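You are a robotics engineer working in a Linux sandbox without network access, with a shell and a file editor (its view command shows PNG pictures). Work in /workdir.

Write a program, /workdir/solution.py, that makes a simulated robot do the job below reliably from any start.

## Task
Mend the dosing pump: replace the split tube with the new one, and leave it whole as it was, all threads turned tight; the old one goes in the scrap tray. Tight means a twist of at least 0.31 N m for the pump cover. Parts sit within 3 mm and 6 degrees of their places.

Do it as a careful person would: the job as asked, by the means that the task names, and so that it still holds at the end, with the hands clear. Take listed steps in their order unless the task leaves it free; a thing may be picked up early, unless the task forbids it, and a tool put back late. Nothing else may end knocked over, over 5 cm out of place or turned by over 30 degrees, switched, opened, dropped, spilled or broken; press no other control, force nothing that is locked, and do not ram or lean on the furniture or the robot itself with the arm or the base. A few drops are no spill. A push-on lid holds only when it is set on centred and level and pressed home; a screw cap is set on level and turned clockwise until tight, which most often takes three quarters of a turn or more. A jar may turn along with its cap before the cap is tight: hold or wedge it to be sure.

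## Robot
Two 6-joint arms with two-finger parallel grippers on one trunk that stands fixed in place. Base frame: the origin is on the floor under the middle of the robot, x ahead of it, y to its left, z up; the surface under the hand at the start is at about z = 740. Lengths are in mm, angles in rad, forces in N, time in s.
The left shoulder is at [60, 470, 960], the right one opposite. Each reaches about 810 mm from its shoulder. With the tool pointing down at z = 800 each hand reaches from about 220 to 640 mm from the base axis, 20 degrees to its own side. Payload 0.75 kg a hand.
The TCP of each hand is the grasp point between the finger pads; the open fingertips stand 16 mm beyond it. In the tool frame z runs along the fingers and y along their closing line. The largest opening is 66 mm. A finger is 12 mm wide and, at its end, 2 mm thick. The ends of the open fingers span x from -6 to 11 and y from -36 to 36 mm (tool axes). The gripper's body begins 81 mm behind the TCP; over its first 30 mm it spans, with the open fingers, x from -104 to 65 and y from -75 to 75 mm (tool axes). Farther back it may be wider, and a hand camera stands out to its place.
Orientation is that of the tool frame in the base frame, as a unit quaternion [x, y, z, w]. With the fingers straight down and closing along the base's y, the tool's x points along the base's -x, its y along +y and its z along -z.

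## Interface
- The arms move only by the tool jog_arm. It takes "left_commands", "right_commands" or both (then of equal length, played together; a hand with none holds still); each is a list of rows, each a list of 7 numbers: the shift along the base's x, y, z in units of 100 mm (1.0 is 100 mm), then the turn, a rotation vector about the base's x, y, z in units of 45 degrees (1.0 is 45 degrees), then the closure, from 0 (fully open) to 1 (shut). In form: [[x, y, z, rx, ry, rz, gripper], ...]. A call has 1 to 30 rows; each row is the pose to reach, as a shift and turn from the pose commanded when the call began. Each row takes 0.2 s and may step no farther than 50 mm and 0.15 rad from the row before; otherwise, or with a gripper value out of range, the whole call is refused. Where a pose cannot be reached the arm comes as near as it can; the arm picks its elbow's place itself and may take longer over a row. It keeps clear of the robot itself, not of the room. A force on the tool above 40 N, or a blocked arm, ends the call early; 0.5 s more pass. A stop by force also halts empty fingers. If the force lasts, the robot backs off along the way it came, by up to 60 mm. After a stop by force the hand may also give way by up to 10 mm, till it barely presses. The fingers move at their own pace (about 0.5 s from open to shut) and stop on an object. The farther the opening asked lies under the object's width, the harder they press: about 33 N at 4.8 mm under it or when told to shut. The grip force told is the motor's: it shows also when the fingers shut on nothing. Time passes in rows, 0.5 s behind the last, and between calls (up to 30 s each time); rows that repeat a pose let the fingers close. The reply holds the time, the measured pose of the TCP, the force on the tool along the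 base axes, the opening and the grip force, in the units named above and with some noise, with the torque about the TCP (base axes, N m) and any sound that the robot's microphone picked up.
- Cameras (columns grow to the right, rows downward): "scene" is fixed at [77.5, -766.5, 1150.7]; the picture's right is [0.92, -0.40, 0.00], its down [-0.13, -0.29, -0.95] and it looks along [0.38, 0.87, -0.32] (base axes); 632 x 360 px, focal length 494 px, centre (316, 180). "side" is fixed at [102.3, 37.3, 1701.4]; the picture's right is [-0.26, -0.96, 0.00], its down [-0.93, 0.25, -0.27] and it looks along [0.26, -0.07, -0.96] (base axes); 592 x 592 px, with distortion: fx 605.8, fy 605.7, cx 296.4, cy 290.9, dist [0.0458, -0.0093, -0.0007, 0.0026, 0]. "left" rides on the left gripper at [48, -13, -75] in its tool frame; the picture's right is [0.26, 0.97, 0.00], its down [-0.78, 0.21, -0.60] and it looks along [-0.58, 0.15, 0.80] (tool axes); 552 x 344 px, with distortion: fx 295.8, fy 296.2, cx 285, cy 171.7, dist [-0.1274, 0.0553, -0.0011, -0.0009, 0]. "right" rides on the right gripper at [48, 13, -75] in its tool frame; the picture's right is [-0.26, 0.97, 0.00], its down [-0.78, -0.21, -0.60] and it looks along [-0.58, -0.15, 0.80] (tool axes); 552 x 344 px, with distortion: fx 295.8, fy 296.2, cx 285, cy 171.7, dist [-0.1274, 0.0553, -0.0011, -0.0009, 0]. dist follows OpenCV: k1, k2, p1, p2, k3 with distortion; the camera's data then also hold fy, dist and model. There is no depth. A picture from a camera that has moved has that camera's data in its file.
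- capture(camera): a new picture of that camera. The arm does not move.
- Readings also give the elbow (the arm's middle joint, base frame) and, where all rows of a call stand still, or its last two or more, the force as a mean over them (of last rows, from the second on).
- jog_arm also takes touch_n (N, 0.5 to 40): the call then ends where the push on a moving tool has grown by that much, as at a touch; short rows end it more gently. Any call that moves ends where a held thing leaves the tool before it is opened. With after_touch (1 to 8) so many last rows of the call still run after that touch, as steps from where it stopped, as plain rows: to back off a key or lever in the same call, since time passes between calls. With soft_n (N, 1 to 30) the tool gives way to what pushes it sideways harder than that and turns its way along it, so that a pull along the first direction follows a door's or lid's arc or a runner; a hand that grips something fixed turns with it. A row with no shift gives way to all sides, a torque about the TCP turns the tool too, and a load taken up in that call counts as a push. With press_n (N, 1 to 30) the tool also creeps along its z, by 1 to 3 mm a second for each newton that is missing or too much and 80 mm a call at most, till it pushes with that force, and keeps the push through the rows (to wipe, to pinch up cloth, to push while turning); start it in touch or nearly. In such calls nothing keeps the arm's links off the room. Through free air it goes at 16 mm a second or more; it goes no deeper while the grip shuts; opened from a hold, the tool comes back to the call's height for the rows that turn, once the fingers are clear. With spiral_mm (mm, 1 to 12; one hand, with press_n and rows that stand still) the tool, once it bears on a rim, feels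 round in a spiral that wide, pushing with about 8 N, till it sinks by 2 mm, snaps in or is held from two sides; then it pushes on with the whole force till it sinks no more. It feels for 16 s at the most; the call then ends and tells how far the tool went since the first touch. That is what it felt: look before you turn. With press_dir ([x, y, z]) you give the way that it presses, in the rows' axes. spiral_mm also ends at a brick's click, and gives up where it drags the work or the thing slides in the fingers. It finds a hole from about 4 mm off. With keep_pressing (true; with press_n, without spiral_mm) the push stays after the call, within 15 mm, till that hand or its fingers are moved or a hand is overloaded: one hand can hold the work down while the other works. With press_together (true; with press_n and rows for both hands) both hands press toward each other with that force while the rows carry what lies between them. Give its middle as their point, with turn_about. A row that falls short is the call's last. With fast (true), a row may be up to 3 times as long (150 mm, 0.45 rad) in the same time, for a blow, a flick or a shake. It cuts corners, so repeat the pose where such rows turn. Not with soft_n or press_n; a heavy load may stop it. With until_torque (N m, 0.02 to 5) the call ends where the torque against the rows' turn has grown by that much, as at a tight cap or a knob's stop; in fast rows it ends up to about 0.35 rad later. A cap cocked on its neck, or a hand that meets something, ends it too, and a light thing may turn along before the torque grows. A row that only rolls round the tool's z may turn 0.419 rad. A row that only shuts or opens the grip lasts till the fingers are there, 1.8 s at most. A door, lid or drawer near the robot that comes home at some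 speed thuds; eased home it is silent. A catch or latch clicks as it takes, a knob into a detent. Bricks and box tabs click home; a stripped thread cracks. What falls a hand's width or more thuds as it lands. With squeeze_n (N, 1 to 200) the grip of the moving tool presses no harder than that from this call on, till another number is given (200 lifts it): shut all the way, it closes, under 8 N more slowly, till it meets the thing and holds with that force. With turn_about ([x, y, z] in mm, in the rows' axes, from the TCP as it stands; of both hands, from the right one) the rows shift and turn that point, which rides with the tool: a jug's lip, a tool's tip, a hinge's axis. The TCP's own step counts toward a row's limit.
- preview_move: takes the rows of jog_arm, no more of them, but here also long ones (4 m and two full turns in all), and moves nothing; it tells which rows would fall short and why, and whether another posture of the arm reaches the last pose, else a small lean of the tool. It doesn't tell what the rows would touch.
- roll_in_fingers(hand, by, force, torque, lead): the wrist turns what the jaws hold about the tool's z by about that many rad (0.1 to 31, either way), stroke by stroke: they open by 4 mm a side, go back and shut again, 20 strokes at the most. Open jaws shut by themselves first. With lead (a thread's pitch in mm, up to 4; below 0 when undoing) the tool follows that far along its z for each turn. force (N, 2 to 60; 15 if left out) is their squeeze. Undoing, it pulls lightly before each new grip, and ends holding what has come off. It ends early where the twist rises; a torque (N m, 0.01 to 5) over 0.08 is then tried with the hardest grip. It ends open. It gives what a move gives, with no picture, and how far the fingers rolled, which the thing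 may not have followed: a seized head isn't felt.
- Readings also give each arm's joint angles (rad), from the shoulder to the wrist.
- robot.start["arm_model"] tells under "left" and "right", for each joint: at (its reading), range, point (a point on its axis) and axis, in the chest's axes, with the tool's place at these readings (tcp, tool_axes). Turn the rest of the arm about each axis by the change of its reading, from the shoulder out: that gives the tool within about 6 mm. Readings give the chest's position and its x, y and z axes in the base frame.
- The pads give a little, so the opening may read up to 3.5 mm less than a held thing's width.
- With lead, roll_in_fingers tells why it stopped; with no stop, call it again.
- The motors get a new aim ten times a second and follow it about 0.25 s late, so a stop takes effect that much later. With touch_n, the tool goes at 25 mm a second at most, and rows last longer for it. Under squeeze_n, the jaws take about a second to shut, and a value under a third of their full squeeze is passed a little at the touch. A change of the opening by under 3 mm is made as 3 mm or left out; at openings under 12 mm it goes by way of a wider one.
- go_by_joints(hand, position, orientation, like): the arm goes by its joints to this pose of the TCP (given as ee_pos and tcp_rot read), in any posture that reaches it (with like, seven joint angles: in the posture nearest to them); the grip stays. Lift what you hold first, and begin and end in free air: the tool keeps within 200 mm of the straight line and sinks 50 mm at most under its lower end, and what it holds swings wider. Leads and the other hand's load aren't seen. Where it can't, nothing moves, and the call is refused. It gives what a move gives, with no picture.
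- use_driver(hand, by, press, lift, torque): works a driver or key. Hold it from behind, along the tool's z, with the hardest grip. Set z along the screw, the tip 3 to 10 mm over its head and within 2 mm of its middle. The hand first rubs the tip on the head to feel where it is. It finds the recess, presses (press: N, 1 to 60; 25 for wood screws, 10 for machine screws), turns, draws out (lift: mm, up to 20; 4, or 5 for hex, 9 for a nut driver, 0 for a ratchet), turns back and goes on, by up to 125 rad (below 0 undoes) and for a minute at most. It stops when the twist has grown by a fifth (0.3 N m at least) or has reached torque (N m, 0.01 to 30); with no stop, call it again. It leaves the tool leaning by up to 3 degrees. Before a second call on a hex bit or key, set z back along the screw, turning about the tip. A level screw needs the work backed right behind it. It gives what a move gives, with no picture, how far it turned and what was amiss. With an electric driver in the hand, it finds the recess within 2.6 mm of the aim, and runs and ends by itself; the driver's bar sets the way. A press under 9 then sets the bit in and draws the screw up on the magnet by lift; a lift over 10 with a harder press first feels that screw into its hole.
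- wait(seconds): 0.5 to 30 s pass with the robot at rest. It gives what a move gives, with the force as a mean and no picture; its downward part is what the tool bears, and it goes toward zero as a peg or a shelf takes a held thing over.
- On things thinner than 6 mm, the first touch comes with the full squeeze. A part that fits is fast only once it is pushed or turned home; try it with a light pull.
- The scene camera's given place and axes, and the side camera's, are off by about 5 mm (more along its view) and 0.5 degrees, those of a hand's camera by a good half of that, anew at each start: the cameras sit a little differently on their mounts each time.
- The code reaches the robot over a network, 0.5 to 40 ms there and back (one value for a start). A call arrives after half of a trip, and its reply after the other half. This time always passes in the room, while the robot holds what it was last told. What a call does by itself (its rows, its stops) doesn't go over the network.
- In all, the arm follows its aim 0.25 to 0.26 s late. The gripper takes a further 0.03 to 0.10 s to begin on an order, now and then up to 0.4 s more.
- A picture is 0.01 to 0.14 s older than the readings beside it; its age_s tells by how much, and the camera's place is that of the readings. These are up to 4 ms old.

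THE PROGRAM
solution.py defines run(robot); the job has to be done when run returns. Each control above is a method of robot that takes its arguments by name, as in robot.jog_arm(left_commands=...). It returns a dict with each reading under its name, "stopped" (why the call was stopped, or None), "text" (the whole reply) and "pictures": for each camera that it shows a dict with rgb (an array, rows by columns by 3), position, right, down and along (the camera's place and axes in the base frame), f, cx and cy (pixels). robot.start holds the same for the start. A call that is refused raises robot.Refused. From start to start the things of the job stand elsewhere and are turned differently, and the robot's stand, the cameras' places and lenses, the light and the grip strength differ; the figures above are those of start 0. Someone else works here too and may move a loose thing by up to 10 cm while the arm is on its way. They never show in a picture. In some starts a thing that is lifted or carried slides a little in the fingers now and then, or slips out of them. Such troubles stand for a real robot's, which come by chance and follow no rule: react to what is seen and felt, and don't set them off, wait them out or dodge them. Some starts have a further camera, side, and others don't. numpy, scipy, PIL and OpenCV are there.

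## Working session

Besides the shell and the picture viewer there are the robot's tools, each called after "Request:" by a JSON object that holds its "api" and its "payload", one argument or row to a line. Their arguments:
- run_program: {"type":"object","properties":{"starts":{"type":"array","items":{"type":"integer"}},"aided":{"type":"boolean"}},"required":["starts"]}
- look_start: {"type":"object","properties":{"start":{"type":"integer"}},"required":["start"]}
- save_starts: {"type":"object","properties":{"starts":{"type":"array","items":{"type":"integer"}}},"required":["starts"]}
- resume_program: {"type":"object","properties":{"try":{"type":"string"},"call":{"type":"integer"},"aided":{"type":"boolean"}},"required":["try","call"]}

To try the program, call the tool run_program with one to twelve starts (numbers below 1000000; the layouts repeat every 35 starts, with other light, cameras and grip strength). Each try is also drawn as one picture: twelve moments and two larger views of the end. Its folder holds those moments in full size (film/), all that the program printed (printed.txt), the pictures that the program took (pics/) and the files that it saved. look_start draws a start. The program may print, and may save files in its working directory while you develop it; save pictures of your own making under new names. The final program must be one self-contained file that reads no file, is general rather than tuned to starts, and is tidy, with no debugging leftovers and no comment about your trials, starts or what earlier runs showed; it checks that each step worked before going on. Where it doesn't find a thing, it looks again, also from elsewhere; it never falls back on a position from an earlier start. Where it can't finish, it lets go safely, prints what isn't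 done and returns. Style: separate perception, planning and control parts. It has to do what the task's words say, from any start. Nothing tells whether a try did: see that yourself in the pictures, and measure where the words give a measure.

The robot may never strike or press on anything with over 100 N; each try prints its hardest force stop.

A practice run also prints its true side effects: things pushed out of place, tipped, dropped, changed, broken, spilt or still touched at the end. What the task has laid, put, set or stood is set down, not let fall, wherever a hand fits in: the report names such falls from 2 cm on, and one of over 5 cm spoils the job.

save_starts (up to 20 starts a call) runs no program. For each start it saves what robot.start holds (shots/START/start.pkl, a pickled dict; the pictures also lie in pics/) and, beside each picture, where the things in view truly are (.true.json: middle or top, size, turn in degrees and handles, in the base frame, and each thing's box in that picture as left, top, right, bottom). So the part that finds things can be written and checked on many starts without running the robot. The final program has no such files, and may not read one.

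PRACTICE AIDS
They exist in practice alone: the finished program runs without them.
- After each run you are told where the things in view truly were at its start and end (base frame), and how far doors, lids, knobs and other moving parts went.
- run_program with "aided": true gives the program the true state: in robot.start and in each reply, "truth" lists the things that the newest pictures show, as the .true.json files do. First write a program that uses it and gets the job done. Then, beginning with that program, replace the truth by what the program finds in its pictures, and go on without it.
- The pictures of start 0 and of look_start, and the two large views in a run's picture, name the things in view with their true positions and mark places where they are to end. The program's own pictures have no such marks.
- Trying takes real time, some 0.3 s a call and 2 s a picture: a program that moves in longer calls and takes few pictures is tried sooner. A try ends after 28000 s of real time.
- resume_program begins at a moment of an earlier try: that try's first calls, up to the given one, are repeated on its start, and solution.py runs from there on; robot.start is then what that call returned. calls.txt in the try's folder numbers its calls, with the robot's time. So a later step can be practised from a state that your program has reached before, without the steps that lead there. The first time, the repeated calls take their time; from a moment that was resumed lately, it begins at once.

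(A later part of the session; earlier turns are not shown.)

```bash
cd /workdir; cat src/3_planning.py src/4_control.py
```

```text
# =============================================================================
# Planning
# =============================================================================

WRIST = 199.7           # from the TCP back to the middle of the wrist
SPAN_LIMIT = 600.0      # from the shoulder to the wrist, with the elbow still bent
ROLL_LIMIT = 2.95


def wrist_of(tool):
    return tool[:3, 3] - WRIST * tool[:3, 2]


class Kinematics:
    """The joints of one arm."""

    def __init__(self, start, side):
        model = start["arm_model"][side]
        self.used = [index for index, axis in enumerate(model["axis"]) if np.any(axis)]
        self.zero, self.ranges = np.array(model["at"])[self.used], np.array(model["range"])[self.used]
        self.points = np.array(model["point"])[self.used] + start["chest position"]
        self.axes = unit(np.array(model["axis"])[self.used])
        self.tool = pose(np.add(model["tcp"], start["chest position"]),
                         Rotation.from_matrix(np.transpose(model["tool_axes"])).as_matrix())
        self.shoulder = self.points[1]
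        self.outward = np.sign(self.shoulder[1])

    def chain(self, joints):
        """The tool's pose, and each joint's axis with a point on it."""
        m, axes, points = np.eye(4), [], []
        for point, axis, rotation in zip(self.points, self.axes, turn(self.axes * (joints - self.zero)[:, None])):
            axes.append(m[:3, :3] @ axis)
            points.append(apply(m, point))
            m = m @ pose(point - rotation @ point, rotation)
        return m @ self.tool, np.array(axes), np.array(points)

    def forward(self, joints):
        return self.chain(joints)[0]

    def refine(self, goal, joints):
        """The joint angles for a pose near that of the given ones."""
        for _ in range(40):
            tool, axes, points = self.chain(joints)
            error = np.r_[goal[:3, 3] - tool[:3, 3], WRIST * rotvec(goal @ inverse(tool))]
            jacobian = np.c_[np.cross(axes, tool[:3, 3] - points), WRIST * axes].T
            step = np.linalg.solve(jacobian.T @ jacobian + 2 * np.eye(6), jacobian.T @ error)
            joints = joints + step / max(1, np.abs(step).max() / 0.3)
            joints[2] = max(joints[2], 0.24)
            if np.abs(step).max() < 5e-5:
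                break
        return joints

    def solve(self, goal, joints):
        for waypoint in self.path(self.forward(joints), goal, 200, 0.8):
            joints = self.refine(waypoint, joints)
        return joints

    def sag(self, joints):
        """How far the arm's weight bends each joint away from its command."""
        tool, _, points = self.chain(joints)
        outward = unit((wrist_of(tool) - self.shoulder) * (1, 1, 0))
        to_tool, to_wrist = (tool[:3, 3] - points) @ outward, (wrist_of(tool) - points) @ outward
        return -1e-3 * ((0, 0.03, 0.018, 0, 0, 0) * to_wrist + (0, 0.01, 0.01, 0, 0.03, 0) * to_tool
                        + (0, 0, 0, 0, 2, 0))

    def lean_and_yaw(self, tool):
        """The tool's lean, and its yaw counted so that no path leads through the roll joint's stop."""
        lean, yaw = lean_and_yaw(tool @ pose(rotation=TOOL_DOWN))
        x, y, _ = wrist_of(tool) - self.shoulder
        heading = np.arctan2(y, x)
        return lean, heading + wrap(yaw - heading)

    def path(self, start, goal, step=30, angle=0.12):
        """Poses that lead the wrist along a straight line."""
        (lean, yaw), (last_lean, last_yaw) = self.lean_and_yaw(start), self.lean_and_yaw(goal)
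        way, tipping = wrist_of(goal) - wrist_of(start), length(last_lean - lean)
        count = int(max((length(way) + WRIST * tipping) / step, (tipping + abs(last_yaw - yaw)) / angle)) + 1
        poses = []
        for t in np.linspace(0, 1, count + 1)[1:]:
            tool = aim((0, 0, 0), yaw + t * (last_yaw - yaw), lean + t * (last_lean - lean))
            poses.append(moved(tool, wrist_of(start) + t * way - wrist_of(tool)))
        return poses

    def roll_of(self, joints):
        """The last joint's angle, counted clockwise from above."""
        return joints[5] * np.sign(self.axes[5] @ self.tool[:3, 2])

    def span(self, tool):
        return length(wrist_of(tool) - self.shoulder)

    def within_reach(self, tool):
        """The pose, leaning outward by as little as lets the arm reach it."""
        axis = unit(np.cross(tool[:3, 3] - self.shoulder, (0, 0, 1)))
        for _ in range(200):
            if self.span(tool) <= SPAN_LIMIT:
                break
            tool = pivoted(tool, 0.004 * axis, tool[:3, 3])
        return tool

    def allows(self, tool):
        tool = self.within_reach(tool)
        joints = self.solve(tool, self.zero)
        margin = np.minimum(joints - self.ranges[:, 0], self.ranges[:, 1] - joints)
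        return margin.min() > 0.2 and length(self.forward(joints)[:3, 3] - tool[:3, 3]) < 1


def hand_clearance(scene, part, tool):
    """How near the opened hand comes to the table and to everything but the part."""
    points = apply(tool, hand_points(part.opening))
    return min([points[:, 2].min() - TABLE_Z] + [
        other.shape.clearance(apply(inverse(m), points))
        for other, m in scene.poses.items() if other is not part and other not in scene.mounted])


def awkwardness(arm, scene, part, tool):
    """A cost for an arm that is stretched or folded, and for a hand that has no room."""
    span = arm.kinematics.span(moved(tool, (0, 0, 30)))
    crowding = max(2 - hand_clearance(scene, part, tool), 0)
    return (max(span - 550, 310 - span, 0) / 30) ** 2 + span / 2000 + 2 * crowding


def plan_hold(arms, scene, part, target=None, former=None):
    """The arm, and the tool's pose in the part's frame, that take a part where it is and bring it to a target.

    The tool may lean about its closing line to gain reach, best with the camera on the upper side.
    A former choice stands unless another is clearly better.
    """
    places = [scene.poses[part]] + ([] if target is None else [target])
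    options = []
    for arm, yaw, lean in product(arms, part.grips, np.radians(np.arange(-25, 50, 5))):
        hold = aim(part.handle, yaw) @ pose(rotation=turn((0, lean, 0)))
        tools = [place @ hold for place in places]
        if max(map(arm.kinematics.span, tools)) < SPAN_LIMIT + 15:
            cost = (lean / (0.35 if lean > 0 else 0.18)) ** 2 + sum(awkwardness(arm, scene, part, m) for m in tools)
            options.append((cost - (former is not None and arm is former[0] and np.allclose(hold, former[1])), arm, hold))
    for _, arm, hold in sorted(options, key=lambda option: option[0]):
        if all(arm.kinematics.allows(place @ hold) for place in places):
            return arm, hold
    raise Setback(f"no hand can move the {part.name}")


def plan_spot(arm, scene, room, radius, spare):
    """A free place on the near part of the table for a round thing, leaving room for one of a spare radius."""
    span = length(table_grid(TABLE_Z + 40 + WRIST) - arm.kinematics.shoulder)
    ahead = TABLE_GRID[..., 0] - scene.poses[SCRAP_TRAY][0, 3]
    allowed = (span > 280) & (span < 550) & (ahead > -112) & (ahead < 0) & (room > 15)
    if not allowed.any():
        raise Setback("there is no room on the table")
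    places, room = TABLE_GRID[allowed][::3], room[allowed][::3]
    left_over = np.minimum(room, length(places[:, None] - places) - radius).max(1) - spare
    margin = np.minimum(np.minimum(room - radius, left_over), 25)
    return places[np.argmax(margin - 0.03 * length(places - scene.poses[PUMP][:2, 3]))]


def plan_parking(arm, scene, part, place):
    """A held part's pose at a place, turned so that the hand keeps toward the robot and the pump."""
    options, grip = [], yaw_of(inverse(arm.load_pose) @ pose(rotation=TOOL_DOWN))
    for yaw in np.radians((0, 90, 180, 270)):
        target = upright((*place, TABLE_Z - part.foot), yaw - grip)
        tool = arm.tool_for(target)
        extent = (apply(tool, GRIPPER_BODY)[:, :2] * (1, arm.kinematics.outward)).max(0).sum()
        options.append((awkwardness(arm, scene, part, tool) + extent / 30 + 50 * (not arm.kinematics.allows(tool)), target))
    return min(options, key=lambda option: option[0])[1]


def plan_way_in(part, hold):
    """The poses in the pump's frame that lead a part into its place; it is lined up at the first.

    The tube's block has little room between its guides. It goes in with one end low, slides
    against the guide on that side, and only then comes level. The cover's thread is a little
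    short of a full turn, so it is set on slightly ahead.
    """
    if part is ROTOR:
        return [lifted(23), lifted(12), lifted(-4)]
    if part is COVER:
        return [lifted(10, -0.12), lifted(0, -0.12)]
    high = np.sign(hold[0, 0])
    tipped = pivoted(lifted(0, 0.03 * high), (0, -0.12 * high, 0), part.handle * (1, 1, 0))
    return [moved(tipped, (0, 0, 14)), moved(tipped, (0, 0, 5.5)), moved(tipped, (-6 * high, 0, 5.5)),
            pose((-4 * high, 0, -1)), lifted(-2)]


def plan_wing_grip(arm, cover, direction):
    """The tool's pose on the cover's wing that leaves the wrist the longest turn (1: to undo)."""
    tools = [arm.kinematics.within_reach(cover @ aim(COVER.handle, yaw)) for yaw in COVER.grips]
    rolls = [arm.kinematics.roll_of(arm.kinematics.solve(tool, arm.kinematics.zero)) for tool in tools]
    return tools[np.argmax([direction * roll if abs(roll) < ROLL_LIMIT else -np.inf for roll in rolls])]


def plan_undo_stroke(wound, stroke):
    """How far to undo the cover in one grip, given how far it is wound on and how far the wrist goes.

    A loose cover that is let go catches its thread again and then jams if turned further back.
    So the last stroke leads from well inside the thread to beyond its end.
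    """
    if wound < 0.2:
        return 0.0
    return wound + 0.6 if stroke > wound + 0.6 else min(stroke, wound - 1.2)


def plan_views(arms, near):
    """Arms and tool poses that look down on the table, those with the best view of a point first."""
    spots = [np.array(spot) for spot in product((230, 330, 430), range(-480, 481, 120))]
    spots.sort(key=lambda spot: length((spot + (90, 0) - near[:2]) * (1.5, 1)))
    views = []
    for x, y in spots:
        arm = min(arms, key=lambda arm: arm.kinematics.span(aim((x, y, 1000))))
        if 250 < arm.kinematics.span(aim((x, y, 1000))) - 60:
            views.append((arm, arm.kinematics.within_reach(aim((x, y, 1000)))))
    return views


# =============================================================================
# Control
# =============================================================================

# How far a joint's command can lead the joint before its friction gives way.
PLAY = np.array([3.5, 12.5, 7.5, 1.5, 1.5, 5.0]) / 1000
ROWS_PER_CALL = 26


class Link:
    """The robot and its latest readings."""

    def __init__(self, robot):
        self.robot, self.readings = robot, dict(robot.start)

    def call(self, name, **arguments):
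        try:
            reply = getattr(self.robot, name)(**arguments)
        except self.robot.Refused as refusal:
            raise Setback(f"the robot refused a call ({refusal})") from refusal
        self.readings.update(reply)
        return reply


class Arm:
    """One arm with its gripper and camera.

    The joints sag and stick, so moves are planned on the joints' commands with both allowed for.
    """

    def __init__(self, link, side):
        self.link, self.side = link, side
        self.kinematics = Kinematics(link.readings, side)
        self.reading_errors = np.zeros(6)
        self.closure = 0.0
        self.load = self.load_pose = None
        self.assume_command(np.zeros(6))
        data = link.readings["pictures"][side]
        axes = Rotation.from_matrix(np.transpose([data["right"], data["down"], data["along"]]))
        nominal = inverse(self.pose) @ pose(data["position"], axes.as_matrix())
        self.mount = calibrate_mount(data, nominal, self.opening)

    # ---- readings

    def reading(self, name):
        return self.link.readings[f"{self.side}_{name}"]

    @property
    def joints(self):
        return np.array(self.reading("joint angles"))[self.kinematics.used]

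    @property
    def opening(self):
        return self.reading("width")

    @property
    def pose(self):
        read = pose(self.reading("ee_pos"), Rotation.from_quat(self.reading("tcp_rot")).as_matrix())
        forward = self.kinematics.forward
        return forward(self.joints + self.reading_errors) @ inverse(forward(self.joints)) @ read

    @property
    def rolled(self):
        return self.kinematics.roll_of(self.joints)

    @property
    def twist(self):
        """The torque against a clockwise roll, friction included."""
        return -self.pose[:3, 2] @ self.reading("moment")

    def look(self):
        data = self.link.call("capture", camera=self.side)["pictures"][self.side]
        tool = inverse(self.mount)
        fingers = placed_fingers(BLADES, tool, self.opening) + placed_fingers(KNUCKLES, tool, self.opening)
        return Picture(data, self.pose @ self.mount, fingers)

    def level(self, seen, height):
        """Corrects the joints' readings by a thing that stands level at a known height.

        Returns what that does to the poses seen from here.
        """
        before = self.pose
        _, axes, points = self.kinematics.chain(self.joints + self.reading_errors)
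        jacobian = np.c_[axes[:, :2], np.cross(axes, seen[:3, 3] - points)[:, 2]].T
        error = np.r_[-lean_and_yaw(seen)[0][:2], height - seen[2, 3]] + jacobian @ self.reading_errors
        gain = np.square((0, 0.01, 0.01, 0.03, 0.03, 0))[:, None] * jacobian.T
        noise = np.diag(np.square((0.002, 0.002, 1.5)))
        self.reading_errors = gain @ np.linalg.solve(jacobian @ gain + noise, error)
        return self.pose @ inverse(before)

    # ---- commands

    def assume_command(self, slack):
        """Reckons the commanded pose from the readings and from how far the command leads each joint."""
        self.slack = slack
        self.command = self.kinematics.forward(self.joints + self.kinematics.sag(self.joints) + slack)

    def commanded_joints(self):
        return self.kinematics.refine(self.command, self.joints)

    def strain(self):
        return self.commanded_joints() - self.joints - self.kinematics.sag(self.joints)

    def send(self, commands, rest=1, **options):
        """Plays commanded poses, the last one some rows longer; returns why it stopped early, if it did."""
        commands = commands + commands[-1:] * rest
        for first in range(0, len(commands), ROWS_PER_CALL):
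            batch, strain = commands[first:first + ROWS_PER_CALL], self.strain()
            rows = [np.r_[(m[:3, 3] - self.command[:3, 3]) / 100, rotvec(m @ inverse(self.command)) / (np.pi / 4),
                          self.closure].tolist() for m in batch]
            stopped = self.link.call("jog_arm", **{f"{self.side}_commands": rows}, **options)["stopped"]
            if stopped:
                self.assume_command(np.zeros(6))
            else:
                self.command = batch[-1]
                self.slack = np.clip(self.slack + self.strain() - strain, -PLAY, PLAY)
            if self.load and self.opening < self.load.width / 2:
                name, self.load = self.load.name, None
                raise Setback(f"the {name} slipped out of the fingers")
            if stopped:
                return stopped
        return None

    def go(self, goal, **options):
        """One move to a pose, which ends within a few millimetres of it."""
        kinematics, joints = self.kinematics, self.joints
        actual = joints + self.reading_errors
        change = kinematics.solve(goal @ inverse(self.pose) @ kinematics.forward(actual), actual) - actual
        taut = self.commanded_joints() + np.where(np.abs(change) > 0.0009, np.sign(change) * PLAY - self.slack, 0)
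        start = kinematics.forward(taut)
        end = kinematics.forward(taut + change + kinematics.sag(joints + change) - kinematics.sag(joints))
        return self.send([start] + kinematics.path(start, end), **options)

    def travel(self, goal):
        """A move through free air."""
        stopped = self.go(self.kinematics.within_reach(goal))
        self.assume_command(self.slack)
        if stopped:
            raise Setback(f"the {self.side} arm was {stopped}")

    def rise(self, height):
        self.travel(moved(self.pose, (0, 0, height)))

    def settle(self, goal, tolerance, tries=5):
        """Repeats the move till the readings agree with the goal."""
        goal = self.kinematics.within_reach(goal)
        for _ in range(tries):
            shift, angle = goal[:3, 3] - self.pose[:3, 3], rotvec(goal @ inverse(self.pose))
            if max(length(shift[:2]), abs(shift[2]) / 2, 80 * length(angle)) < tolerance:
                return
            if self.go(goal):
                raise Setback(f"the {self.side} hand met something")

    def relax(self):
        """Stops pressing on whatever the hand bears on."""
        self.send([self.kinematics.forward(self.commanded_joints() - self.strain() + self.slack)])

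    def lower(self, height):
        """Goes straight down till it bears on something, which is expected with the TCP at a height.

        The joints' friction can feel like a touch, so an early one counts only if the hand is held up.
        """
        for _ in range(6):
            before = self.pose[2, 3]
            self.go(moved(self.pose, (0, 0, -7)))
            if self.pose[2, 3] > before - 2.5:
                self.relax()
                break
            depths = np.arange(5, max(self.pose[2, 3] - height + 30, 10), 5)
            self.send([moved(self.command, (0, 0, -depth)) for depth in depths], touch_n=6)
            if self.pose[2, 3] < height + 7:
                break

    def roll(self, angle, pitch=0.0, step=0.14, **options):
        """Turns the tool about its own axis, counter-clockwise from above, along a thread of that pitch."""
        angles = np.linspace(0, angle, int(abs(angle) / step) + 2)[1:]
        return self.send([self.command @ lifted(-pitch * a / (2 * np.pi), -a) for a in angles], **options)

    def open(self, width=FULL_OPENING):
        self.load = None
        if abs(self.opening - width) > 2:
            self.closure = 1 - width / FULL_OPENING
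            self.send([self.command], rest=3)

    def close_on(self, part, part_pose):
        """Shuts the fingers; tells whether they hold the part."""
        self.closure = 1.0
        self.send([self.command], rest=4)
        if abs(self.opening - part.width) < 3:
            self.load, self.load_pose = part, inverse(self.pose) @ part_pose
        return self.load is part

    def assume_load_level(self):
        """Pressed on something level, a held thing pivots in the fingers and lies flat."""
        load, closing = self.pose @ self.load_pose, self.pose[:3, 1]
        flat_load = pivoted(load, -closing * (lean_and_yaw(load)[0] @ closing), apply(load, self.load.middle))
        self.load_pose = inverse(self.pose) @ flat_load

    def tool_for(self, load_target):
        return load_target @ inverse(self.load_pose)
```

```bash
cd /workdir; cat src/5_job.py; cat dev.py; cat exp/res.py; cat lg.sh
```

```text
# =============================================================================
# The job
# =============================================================================

LOOKOUT = pose((25, 0, -65))    # from a grip back to where the camera sees the whole part
HOVER = pose((0, 0, -24))       # from a grip back to where the fingers are just clear
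TWIST = 0.45                    # N m beyond the wrist's friction; tight is 0.31


class Job:
    def __init__(self, robot):
        link = Link(robot)
        self.arms = [Arm(link, side) for side in ("left", "right")]
        self.scene = Scene()
        self.arm = None
        self.holds = {}
        self.room = None
        self.wound = THREAD_TURN    # how far the cover is screwed on

    # ---- getting about

    def rest(self, arm):
        if arm.pose[2, 3] < 930:
            arm.rise(950 - arm.pose[2, 3])
        arm.travel(aim((300, arm.kinematics.outward * 350, 1030)))

    def use(self, arm):
        """Makes an arm the working one; the other keeps out of its way."""
        if arm is not self.arm:
            self.rest(next(other for other in self.arms if other is not arm))
            self.arm = arm
        if not arm.load:
            arm.open()

    def nearest_arm(self):
        return min(self.arms, key=lambda arm: arm.kinematics.span(aim(self.scene.poses[PUMP][:3, 3])))

    def move(self, goal):
        """Takes the working hand up, over everything known, and down to a pose."""
        arm = self.arm
        if self.scene.poses:
            hanging = 20 + (arm.load.handle[2] - arm.load.foot if arm.load else 16)
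            safe = self.scene.top(without=arm.load) + hanging
            if arm.pose[2, 3] < safe - 5:
                arm.rise(safe - arm.pose[2, 3])
            if goal[2, 3] < safe - 5:
                arm.travel(moved(goal, (0, 0, safe - goal[2, 3])))
        arm.travel(goal)

    # ---- looking

    def look(self):
        """A picture from the working hand; what it holds is measured anew in it."""
        arm, picture = self.arm, self.arm.look()
        if arm.load:
            self.scene.put(arm.load, arm.pose @ arm.load_pose)
            self.scene.refine_held(picture, arm.load, arm.pose)
            arm.load_pose = inverse(arm.pose) @ self.scene.poses[arm.load]
        return picture

    def locate(self, part, near=None):
        """Looks over the table from one place after another till a part is found."""
        near = self.scene.poses[part][:3, 3] if near is None else near
        for arm, view in plan_views([self.arm] if self.arm and self.arm.load else self.arms, near)[:12]:
            self.use(arm)
            self.move(view)
            if self.scene.find(self.look(), part):
                return
        raise Setback(f"the {part.name} is not to be seen")

    def look_from(self, view, part):
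        """Brings the camera to a pose in a part's frame and measures the part from there."""
        arm = self.arm
        for _ in range(4):
            before = self.scene.poses[part]
            self.use(arm)
            self.move(before @ view)
            picture = self.look()
            if not self.scene.find(picture, part):
                self.locate(part)
            elif length(apply(before, part.middle) - apply(self.scene.poses[part], part.middle)) < 25:
                return picture
        raise Setback(f"the {part.name} does not stay in view")

    def view_pump(self, view):
        """Measures the pump from a pose in its frame, and levels the working arm by it."""
        picture = self.look_from(view, PUMP)
        correction = self.arm.level(self.scene.poses[PUMP], PUMP_Z)
        self.scene.put(PUMP, correction @ self.scene.poses[PUMP])
        picture.camera = correction @ picture.camera
        return picture

    def offset_in_pump(self, part):
        """Looks at a part and at the pump below it; returns the part's pose in the pump's frame."""
        picture = self.look()
        if not (self.scene.refine_pump(picture) if self.arm.load else self.scene.find(picture, PUMP)):
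            raise Setback("the pump is not where it was")
        if not (part is self.arm.load or self.scene.find(picture, part)):
            raise Setback(f"the {part.name} is not where it was")
        return self.scene.in_pump(part)

    def view_cover(self, direction):
        """Measures the cover on the pump from above the grip for a turn, and how far it has truly turned."""
        scene, expected = self.scene, self.scene.in_pump(COVER)
        self.use(self.nearest_arm())
        grip = plan_wing_grip(self.arm, scene.poses[COVER], direction)
        picture = self.view_pump(inverse(scene.poses[PUMP]) @ grip @ LOOKOUT)
        if not (scene.find(picture, COVER) and scene.is_on_pump(COVER)):
            raise Setback("the cover is not on the pump")
        self.wound -= wrap(yaw_of(scene.in_pump(COVER)) - yaw_of(expected))

    # ---- handling

    def grasp(self, part, hold):
        """Closes the last few centimetres on a part and grips it."""
        arm, poses = self.arm, self.scene.poses
        arm.open(part.opening)
        arm.settle(poses[part] @ hold @ HOVER, 2.0, tries=3)
        if not self.scene.refine(self.look(), part):
            raise Setback(f"the {part.name} is not where it was")
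        arm.settle(poses[part] @ hold, 1.0, tries=4)
        if not arm.close_on(part, poses[part]):
            raise Setback(f"the fingers missed the {part.name}")

    def choose_hold(self, part, target):
        arms = [self.nearest_arm()] if target is None else self.arms
        arm, hold = self.holds[part] = plan_hold(arms, self.scene, part, target, self.holds.get(part))
        self.use(arm)
        return hold

    def take(self, part, target=None):
        """Grips a part in a way that suits its target."""
        scene = self.scene
        for _ in range(4):
            before, hold = scene.poses[part], self.choose_hold(part, target)
            if part in scene.mounted:
                picture = self.view_pump(scene.in_pump(part) @ hold @ LOOKOUT)
                scene.unmount(part)
                if not scene.find(picture, part):
                    continue
            else:
                self.look_from(hold @ LOOKOUT, part)
            change = inverse(before) @ scene.poses[part]
            if length(change[:3, 3]) < 25 and length(rotvec(change)) < 0.2:
                return self.grasp(part, hold)
        raise Setback(f"the {part.name} keeps moving")

    def release(self):
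        arm = self.arm
        self.scene.put(arm.load, arm.pose @ arm.load_pose)
        arm.open(arm.load.opening)
        arm.rise(30)

    def set_down(self, target):
        """Sets the held part down by touch; tells whether its place was free."""
        arm = self.arm
        height = arm.tool_for(target)[2, 3]
        arm.go(arm.tool_for(moved(target, (0, 0, 27))))
        arm.lower(height)
        if arm.pose[2, 3] > height + 14:
            return False
        self.release()
        return True

    def put_aside(self, part):
        radius, spare = (48, 32) if part is COVER else (32, 0)
        for _ in range(3):
            place = plan_spot(self.arm, self.scene, self.room, radius, spare)
            self.room = np.minimum(self.room, length(TABLE_GRID - place) - radius)
            target = plan_parking(self.arm, self.scene, part, place)
            self.move(self.arm.tool_for(moved(target, (0, 0, 50))))
            self.look()
            if self.set_down(target):
                return
        raise Setback(f"there is no place for the {part.name}")

    def shed_old_tube(self):
        """The rollers pinch the tube, so it rises with the rotor.

        Just clear of the shaft the rotor is tipped and twisted; the ring then holds the tube back, and it drops.
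        """
        arm, scene = self.arm, self.scene
        scene.unmount(OLD_TUBE)
        sense = np.sign(arm.rolled)
        arm.settle(arm.tool_for(scene.poses[PUMP] @ lifted(23)), 1.2, tries=3)
        for attempt in range(4):
            tipped = scene.poses[PUMP] @ pose((0, 0, 23), turn((0.13 + 0.03 * attempt, 0, 0)))
            hold = inverse(arm.load_pose)
            arm.settle(tipped @ hold, 1.5, tries=2)
            for angle in (0.55 * sense, -0.3 * sense, 0):
                arm.go(arm.kinematics.within_reach(tipped @ lifted(0, angle) @ hold))
            if not scene.hangs_on_rotor(self.look(), OLD_TUBE):
                return arm.go(moved(arm.pose, (0, 0, 20)))
        raise Setback("the split tube sticks to the rotor")

    def lower_into_pump(self, part):
        """Lines the held part up over its place and lowers it; starts again where it catches."""
        arm = self.arm

        def tool_at(offset):
            return arm.tool_for(self.scene.poses[PUMP] @ offset)

        self.move(tool_at(lifted(48)))
        self.offset_in_pump(part)
        arm.settle(tool_at(lifted(33)), 1.5, tries=2)
        self.offset_in_pump(part)
        for _ in range(5):
            gate, *way = plan_way_in(part, inverse(arm.load_pose))
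            for _ in range(3):
                arm.settle(tool_at(gate), 0.7, tries=4)
                if fits(part, inverse(gate) @ self.offset_in_pump(part), 3, slack=1):
                    break
            for offset in way:
                arm.go(tool_at(offset))
            if part is COVER:
                arm.assume_load_level()
            if sits(part, self.offset_in_pump(part)):
                return arm.relax()
        raise Setback(f"the {part.name} does not go into its place")

    def install(self, part):
        scene = self.scene
        scene.unmount(part)
        if self.arm.load is not part:
            self.view_pump(self.choose_hold(part, scene.poses[PUMP]) @ LOOKOUT)
            self.take(part, scene.poses[PUMP])
        self.lower_into_pump(part)
        hold = inverse(self.arm.load_pose)
        self.release()
        self.arm.open()
        self.arm.travel(scene.poses[part] @ hold @ LOOKOUT)
        if not sits(part, self.offset_in_pump(part)):
            raise Setback(f"the {part.name} does not sit in its place")
        scene.mounted.append(part)

    def grip_wing(self, direction):
        """Grips the cover for a turn (1: to undo); returns how far the wrist can then go."""
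        arm, cover = self.arm, self.scene.poses[COVER]
        self.grasp(COVER, inverse(cover) @ plan_wing_grip(arm, cover, direction))
        return ROLL_LIMIT + direction * arm.rolled

    def turn_cover(self, angle, **options):
        """Turns the gripped cover under a light push; tells whether the turn was stopped."""
        arm, start = self.arm, self.arm.rolled
        arm.send([moved(arm.command, (0, 0, -4))])
        stopped = arm.roll(angle, PITCH, **options)
        self.wound += arm.rolled - start
        return bool(stopped)

    def lift_cover(self):
        """Tries the gripped cover with a light pull; tells whether it came off."""
        arm, low = self.arm, self.arm.pose
        self.scene.unmount(COVER)
        arm.go(arm.kinematics.within_reach(moved(low, (0, 0, 17))))
        if arm.pose[2, 3] > low[2, 3] + 10 and self.offset_in_pump(COVER)[2, 3] > THREAD_START + 6:
            return True
        arm.go(low)
        return False

    def unscrew_cover(self):
        """Undoes the cover, and ends with it in the fingers."""
        for _ in range(7):
            self.view_cover(1)
            angle = plan_undo_stroke(self.wound, self.grip_wing(1))
            jammed = angle > 0 and self.turn_cover(angle, until_torque=1.0)
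            self.arm.relax()
            if jammed or self.wound < 0.2:
                if self.lift_cover():
                    return
                self.wound = max(self.wound, 1.0)
            self.release()
        raise Setback("the cover does not come off")

    def pull_tight(self, friction):
        """Builds up the twist in small steps; tells whether the cover stands it without turning on."""
        firm = 0
        for _ in range(14):
            self.arm.roll(-0.018, rest=2)
            twist = self.arm.twist - friction
            firm += twist > 0.8 * TWIST
            if twist > TWIST or firm == 4:
                return True
        return False

    # ---- the steps

    def survey(self):
        poses = self.scene.poses
        self.locate(PUMP, near=np.array([430, 0]))
        for arm in sorted(self.arms, key=lambda arm: arm is not self.arm):
            self.use(arm)
            x, y, _ = poses[PUMP][:3, 3]
            self.view_pump(inverse(poses[PUMP]) @ aim((x - 70, y + 95 * arm.kinematics.outward, 980)))
        for part, side in ((SCRAP_TRAY, -1), (NEW_TUBE, 1)):
            self.locate(part, near=apply(poses[PUMP], (-150 * side, -30, 0)))
        arm = self.nearest_arm()
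        self.use(arm)
        self.move(aim((poses[SCRAP_TRAY][0, 3] - 165, poses[PUMP][1, 3] + 280 * arm.kinematics.outward, 1040)))
        self.room = self.scene.room(self.look())

    def remove_cover(self):
        if self.scene.is_on_pump(COVER):
            self.unscrew_cover()
        else:
            self.take(COVER)
        self.put_aside(COVER)

    def remove_rotor(self):
        self.take(ROTOR)
        if self.scene.is_on_pump(ROTOR):
            self.shed_old_tube()
        self.put_aside(ROTOR)

    def scrap_old_tube(self):
        poses = self.scene.poses

        def target():
            return facing(poses[SCRAP_TRAY], poses[OLD_TUBE]) @ pose((0, 29, 4))

        self.take(OLD_TUBE, target())
        self.arm.go(moved(self.arm.pose, (0, 0, 30)))
        self.look_from(inverse(poses[SCRAP_TRAY]) @ self.arm.tool_for(moved(target(), (0, 0, 110))), SCRAP_TRAY)
        self.arm.travel(self.arm.tool_for(moved(target(), (0, 0, 45))))
        if not self.set_down(target()):
            raise Setback("the split tube does not go into the scrap tray")
        picture = self.look_from(inverse(poses[SCRAP_TRAY]) @ moved(self.arm.pose, (0, 0, 80)), SCRAP_TRAY)
        if not (self.scene.find(picture, OLD_TUBE) and self.scene.is_scrapped(OLD_TUBE)):
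            raise Setback("the split tube does not lie in the scrap tray")

    def close_cover(self):
        if COVER not in self.scene.mounted:
            if self.scene.is_on_pump(COVER):
                self.unscrew_cover()
            self.wound = 0.0
            self.install(COVER)
        tight = False
        for _ in range(6):
            self.view_cover(-1)
            self.arm.roll(-0.1, rest=2)
            friction = np.clip(self.arm.twist, 0.05, 0.3)
            tight = self.turn_cover(-self.grip_wing(-1), step=0.08, until_torque=0.3) and self.pull_tight(friction)
            self.arm.relax()
            self.release()
            if tight or self.wound > 1.6 * THREAD_TURN:
                break
        if not (tight and self.wound > 0.6 * THREAD_TURN):
            self.scene.unmount(COVER)
            self.wound = min(self.wound, THREAD_TURN)
            raise Setback("the cover does not run on its thread")

    # ---- running

    def let_go(self):
        """Frees the working hand without letting anything fall."""
        arm = self.arm
        if arm and arm.load:
            arm.relax()
            arm.lower(TABLE_Z + arm.load.handle[2] - arm.load.foot)
            self.release()
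        elif arm:
            arm.open(min(max(arm.opening, 34), FULL_OPENING))
            arm.rise(30)

    def attempt(self, step):
        for _ in range(4):
            try:
                step()
                return True
            except Setback as setback:
                print(f"Setback: {setback}.")
                try:
                    self.let_go()
                except Setback as further:
                    print(f"Setback: {further}.")
        return False

    def run(self):
        steps = [("find the parts", self.survey),
                 ("take the cover off", self.remove_cover),
                 ("take the rotor out", self.remove_rotor),
                 ("put the split tube in the scrap tray", self.scrap_old_tube),
                 ("fit the new tube", lambda: self.install(NEW_TUBE)),
                 ("fit the rotor", lambda: self.install(ROTOR)),
                 ("screw the cover on tight", self.close_cover)]
        while steps and self.attempt(steps[0][1]):
            print(f"Done: {steps.pop(0)[0]}.")
        for name, _ in steps:
            print(f"Not done: {name}.")
        if self.arm:
            self.attempt(lambda: self.rest(self.arm))


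def fits(part, offset, height, slack):
    """Whether a part's pose in the pump's frame is centred, level and no higher than given."""
    aside = max(length(offset[:2, 3]), abs(apply(offset, part.handle * (1, 1, 0))[0]))
    return aside < slack and offset[2, 3] < height and tilt_of(offset) < np.radians(1.5 * slack)


def sits(part, offset):
    if part is COVER:
        return fits(part, offset, THREAD_START + 2.2, slack=2.4)
    return fits(part, offset, 3.3, slack=2.4) and abs(yaw_of(offset)) < np.radians(5)


def run(robot):
    Job(robot).run()


# ======================= dev only =======================
import pickle, time, traceback
np.set_printoptions(suppress=True,precision=2,linewidth=200)
import builtins
OUT=[]
def print(*a):
    OUT.append(' '.join(str(x) for x in a))
    if OUT[-1].startswith(('Setback','Not done','END','Traceback')): builtins.print(OUT[-1][-600:])
TRUTH={}; LOG=[]; MOVES=[]; FITS=[]; N=[0]; SEEN=[{}]; JOB=[None]; T0=time.time()
NAMES={PUMP:'dosing pump',SCRAP_TRAY:'scrap tray',OLD_TUBE:'split tube',NEW_TUBE:'new tube',ROTOR:'pump rotor',COVER:'pump cover'}
def true_pose(part,T):
    t=T.get(NAMES[part])
    if not t: return None
    dz,dy={PUMP:(18,15),SCRAP_TRAY:(-15,0),OLD_TUBE:(-15,28),NEW_TUBE:(-15,28),ROTOR:(-18,0),COVER:(-42.5,0)}[part]
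    return upright(np.add(t['centre'],(0,0,dz)),np.radians(t['yaw']))@pose((0,dy,0))
def say(m):
    l,y=lean_and_yaw(m); return '(%.1f %.1f %.1f|%.1f %.1f %.1f)'%(*m[:3,3],*np.degrees([l[0],l[1],y]))
def saytool(m): return say(m@pose(rotation=TOOL_DOWN))
def tsay(part):
    t=SEEN[0].get(NAMES[part]); 
    return 'T'+say(true_pose(part,SEEN[0])).split('|')[0].replace('.0','')+'|t%d y%d)'%(t['tilt'],t['yaw']) if t else 'T-'
def trel(part):
    a,b=true_pose(PUMP,TRUTH),true_pose(part,TRUTH)
    if a is None or b is None: return ''
    r=inverse(a)@b; return 'T(%.0f %.0f %.0f|t%d y%.0f)'%(*r[:3,3],TRUTH[NAMES[part]]['tilt'],np.degrees(yaw_of(r)))
def wrapm(cls,name):
    def deco(f):
        old=getattr(cls,name); setattr(cls,name,lambda self,*a,**k:f(old,self,*a,**k)); return f
    return deco
@wrapm(Link,'call')
def _(old,self,name,**k):
    r=old(self,name,**k); N[0]+=1
    if name=='capture':
        SEEN[0]={t['name']:t for t in r.get('truth',[]) if 'centre' in t}; TRUTH.update(SEEN[0])
    extra=[l for l in r['text'].split('\n') if l and not l.startswith(('left_','right_','chest','time_s','left joints','right joints','stopped','picture','truth','stops so far'))]
    if r.get('stopped'): print(f'[{N[0]}] STOP',r['stopped'][:60] if 'as much as was asked' in r['stopped'] and N[0]>70 else r['stopped'][:400])
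    if extra and name!='capture': print(f'[{N[0]}] TEXT',extra)
    return r
@wrapm(Arm,'look')
def _(old,self):
    p=old(self); p.n=N[0]; j=JOB[0]
    LOG.append(dict(n=N[0],side=self.side,camera=p.camera,mount=self.mount,opening=self.opening,truth=SEEN[0],poses={k.name:v for k,v in j.scene.poses.items()},mounted=[k.name for k in j.scene.mounted],load=self.load and self.load.name,joints=self.joints,errors=self.reading_errors,data={k:v for k,v in self.link.readings['pictures'][self.side].items() if k!='rgb'}))
    return p
@wrapm(Arm,'send')
def _(old,self,commands,rest=1,**k):
    a=(self.side,self.commanded_joints(),self.joints,self.slack.copy())
    try: return old(self,commands,rest,**k)
    finally: MOVES.append(a+(self.commanded_joints(),self.joints,self.link.readings['stopped'],len(commands),self.load and self.load.name,N[0],self.reading('ft_force'),self.reading('moment'),self.kinematics.sag(self.joints)-self.kinematics.sag(a[2])))
def show(arm,tag):
    print(f'[{N[0]}] {tag} {arm.side[0]}',saytool(arm.pose),'s%d'%arm.kinematics.span(arm.pose),'F',*np.round(arm.reading('ft_force')).astype(int),'M',*arm.reading('moment'),'tw%.2f'%arm.twist,'w',arm.opening)
@wrapm(Arm,'settle')
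def _(old,self,goal,tol,tries=5):
    n=N[0]; old(self,goal,tol,tries); g=self.kinematics.within_reach(goal)
    print('   settle',N[0]-n,'tol',tol,(g[:3,3]-self.pose[:3,3]).round(1),np.degrees(length(rotvec(g@inverse(self.pose)))).round(1))
for _n in ('close_on','roll','lower'):
    @wrapm(Arm,_n)
    def _(old,self,*a,_n=_n,**k):
        r=old(self,*a,**k); show(self,_n); return r
@wrapm(Arm,'level')
def _(old,self,seen,h):
    r=old(self,seen,h); print('   level',self.side,(self.reading_errors*1000).round()); return r
@wrapm(Scene,'fit')
def _(old,self,picture,part,guess,search,frame=None):
    f=old(self,picture,part,guess,search,frame); FITS.append((picture.n,part.name,guess,search and tuple(search),frame,tuple(f)))
    if search is HUNG: print('      hung %.2f/%d c%.2f'%(f.share,f.edges,f.colour),say(inverse(self.poses[PUMP])@f.pose))
    return f
VERBOSE=[True]
@wrapm(Job,'offset_in_pump')
def _(old,self,part):
    VERBOSE[0]=False; n=len(FITS)
    try: r=old(self,part)
    finally: VERBOSE[0]=True
    print(f'[{N[0]}] rel {part.name}',say(r),trel(part),*['%.2f'%f[5][2] for f in FITS[n:]],'F',*np.round(self.arm.reading('ft_force')).astype(int)); return r
@wrapm(Scene,'hangs_on_rotor')
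def _(old,self,*a):
    r=old(self,*a); print('   hangs',r,'rotor',say(self.in_pump(ROTOR)),trel(ROTOR),'tube',trel(OLD_TUBE)); return r
@wrapm(Scene,'fits_anywhere')
def _(old,self,picture,part):
    v=VERBOSE[0]; VERBOSE[0]=False; r=old(self,picture,part); VERBOSE[0]=v
    print(f'   anywhere{picture.n} {part.name}',*['%.2f/%d c%.2f %s'%(f.share,f.edges,f.colour,say(f.pose)) for f in sorted(r,key=lambda f:-f.share)[:2]],tsay(part)); return r
@wrapm(Scene,'accept')
def _(old,self,part,fits,**k):
    r=old(self,part,fits,**k)
    if VERBOSE[0] or not r: print(f'   fit{N[0]} {part.name}',*['%.2f/%d c%.2f'%(f.share,f.edges,f.colour) for f in fits[:3]],say(self.poses[part]) if r else 'NOT SEEN',tsay(part))
    return r
_spot=plan_spot
def plan_spot(arm,scene,room,*a):
    r=_spot(arm,scene,room,*a); print('   spot',r,'room %.0f'%room[np.unravel_index(length(TABLE_GRID-r).argmin(),room.shape)]); return r
_plan=plan_hold
def plan_hold(arms,scene,part,target,former):
    arm,hold=_plan(arms,scene,part,target,former); print('   plan',part.name,arm.side,saytool(hold),[int(arm.kinematics.span(p@hold)) for p in (scene.poses[part],target) if p is not None]); return arm,hold
def run(robot):
    try:
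        JOB[0]=Job(robot); print('mounts',[a.mount[:3,3] for a in JOB[0].arms]); JOB[0].run()
    except Exception: print(traceback.format_exc())
    finally:
        pickle.dump(dict(log=LOG,moves=MOVES,fits=FITS),open('log.pkl','wb')); print('END',N[0],'calls',JOB[0].arms[0].link.readings['time_s'],'s; cpu',round(time.process_time()),*[p.name+trel(p) for p in (NEW_TUBE,ROTOR)])
        open('dev.txt','w').write('\n'.join(OUT)+'\n')
def resumed(robot,run,n,start,load=None):
    class Fake: pass
    f=Fake(); f.start=pickle.load(open(f'/workdir/shots/{start}/start.pkl','rb'))
    j=JOB[0]=Job(f); link=j.arms[0].link; link.robot=robot; link.readings.update(robot.start); N[0]=n
    log=pickle.load(open(f'/workdir/runs/{run}/log.pkl','rb'))['log']; e=min((x for x in log if x['n']>n),key=lambda x:x['n'])
    P={p.name:p for p in NAMES}
    j.scene.poses={P[k]:v for k,v in e['poses'].items()}; j.scene.mounted=[P[k] for k in e['mounted']]
    for a in j.arms:
        x=[x for x in log if x['side']==a.side and x['n']<=n]
        if x: a.reading_errors=x[-1]['errors']
        a.assume_command(np.zeros(6)); a.closure=1-a.opening/66
        if a.side==e['side']: j.arm=a
    return j
def guarded(f):
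    def run(robot):
        try: f(robot)
        except Exception: print(traceback.format_exc())
        finally:
            pickle.dump(dict(log=LOG,moves=MOVES,fits=FITS),open('log.pkl','wb')); open('dev.txt','w').write('\n'.join(OUT)+'\n')
    return run
#!/bin/bash
# lg.sh run [grep -v pattern]
grep -v "${2:-settle\|level\|   fit}" /workdir/runs/$1/dev.txt | sed 's/STOP stopped in row \([0-9]*\).*as much as was asked.*/STOP row \1/; s/-0\.0/0.0/g' | cut -c1-165
```

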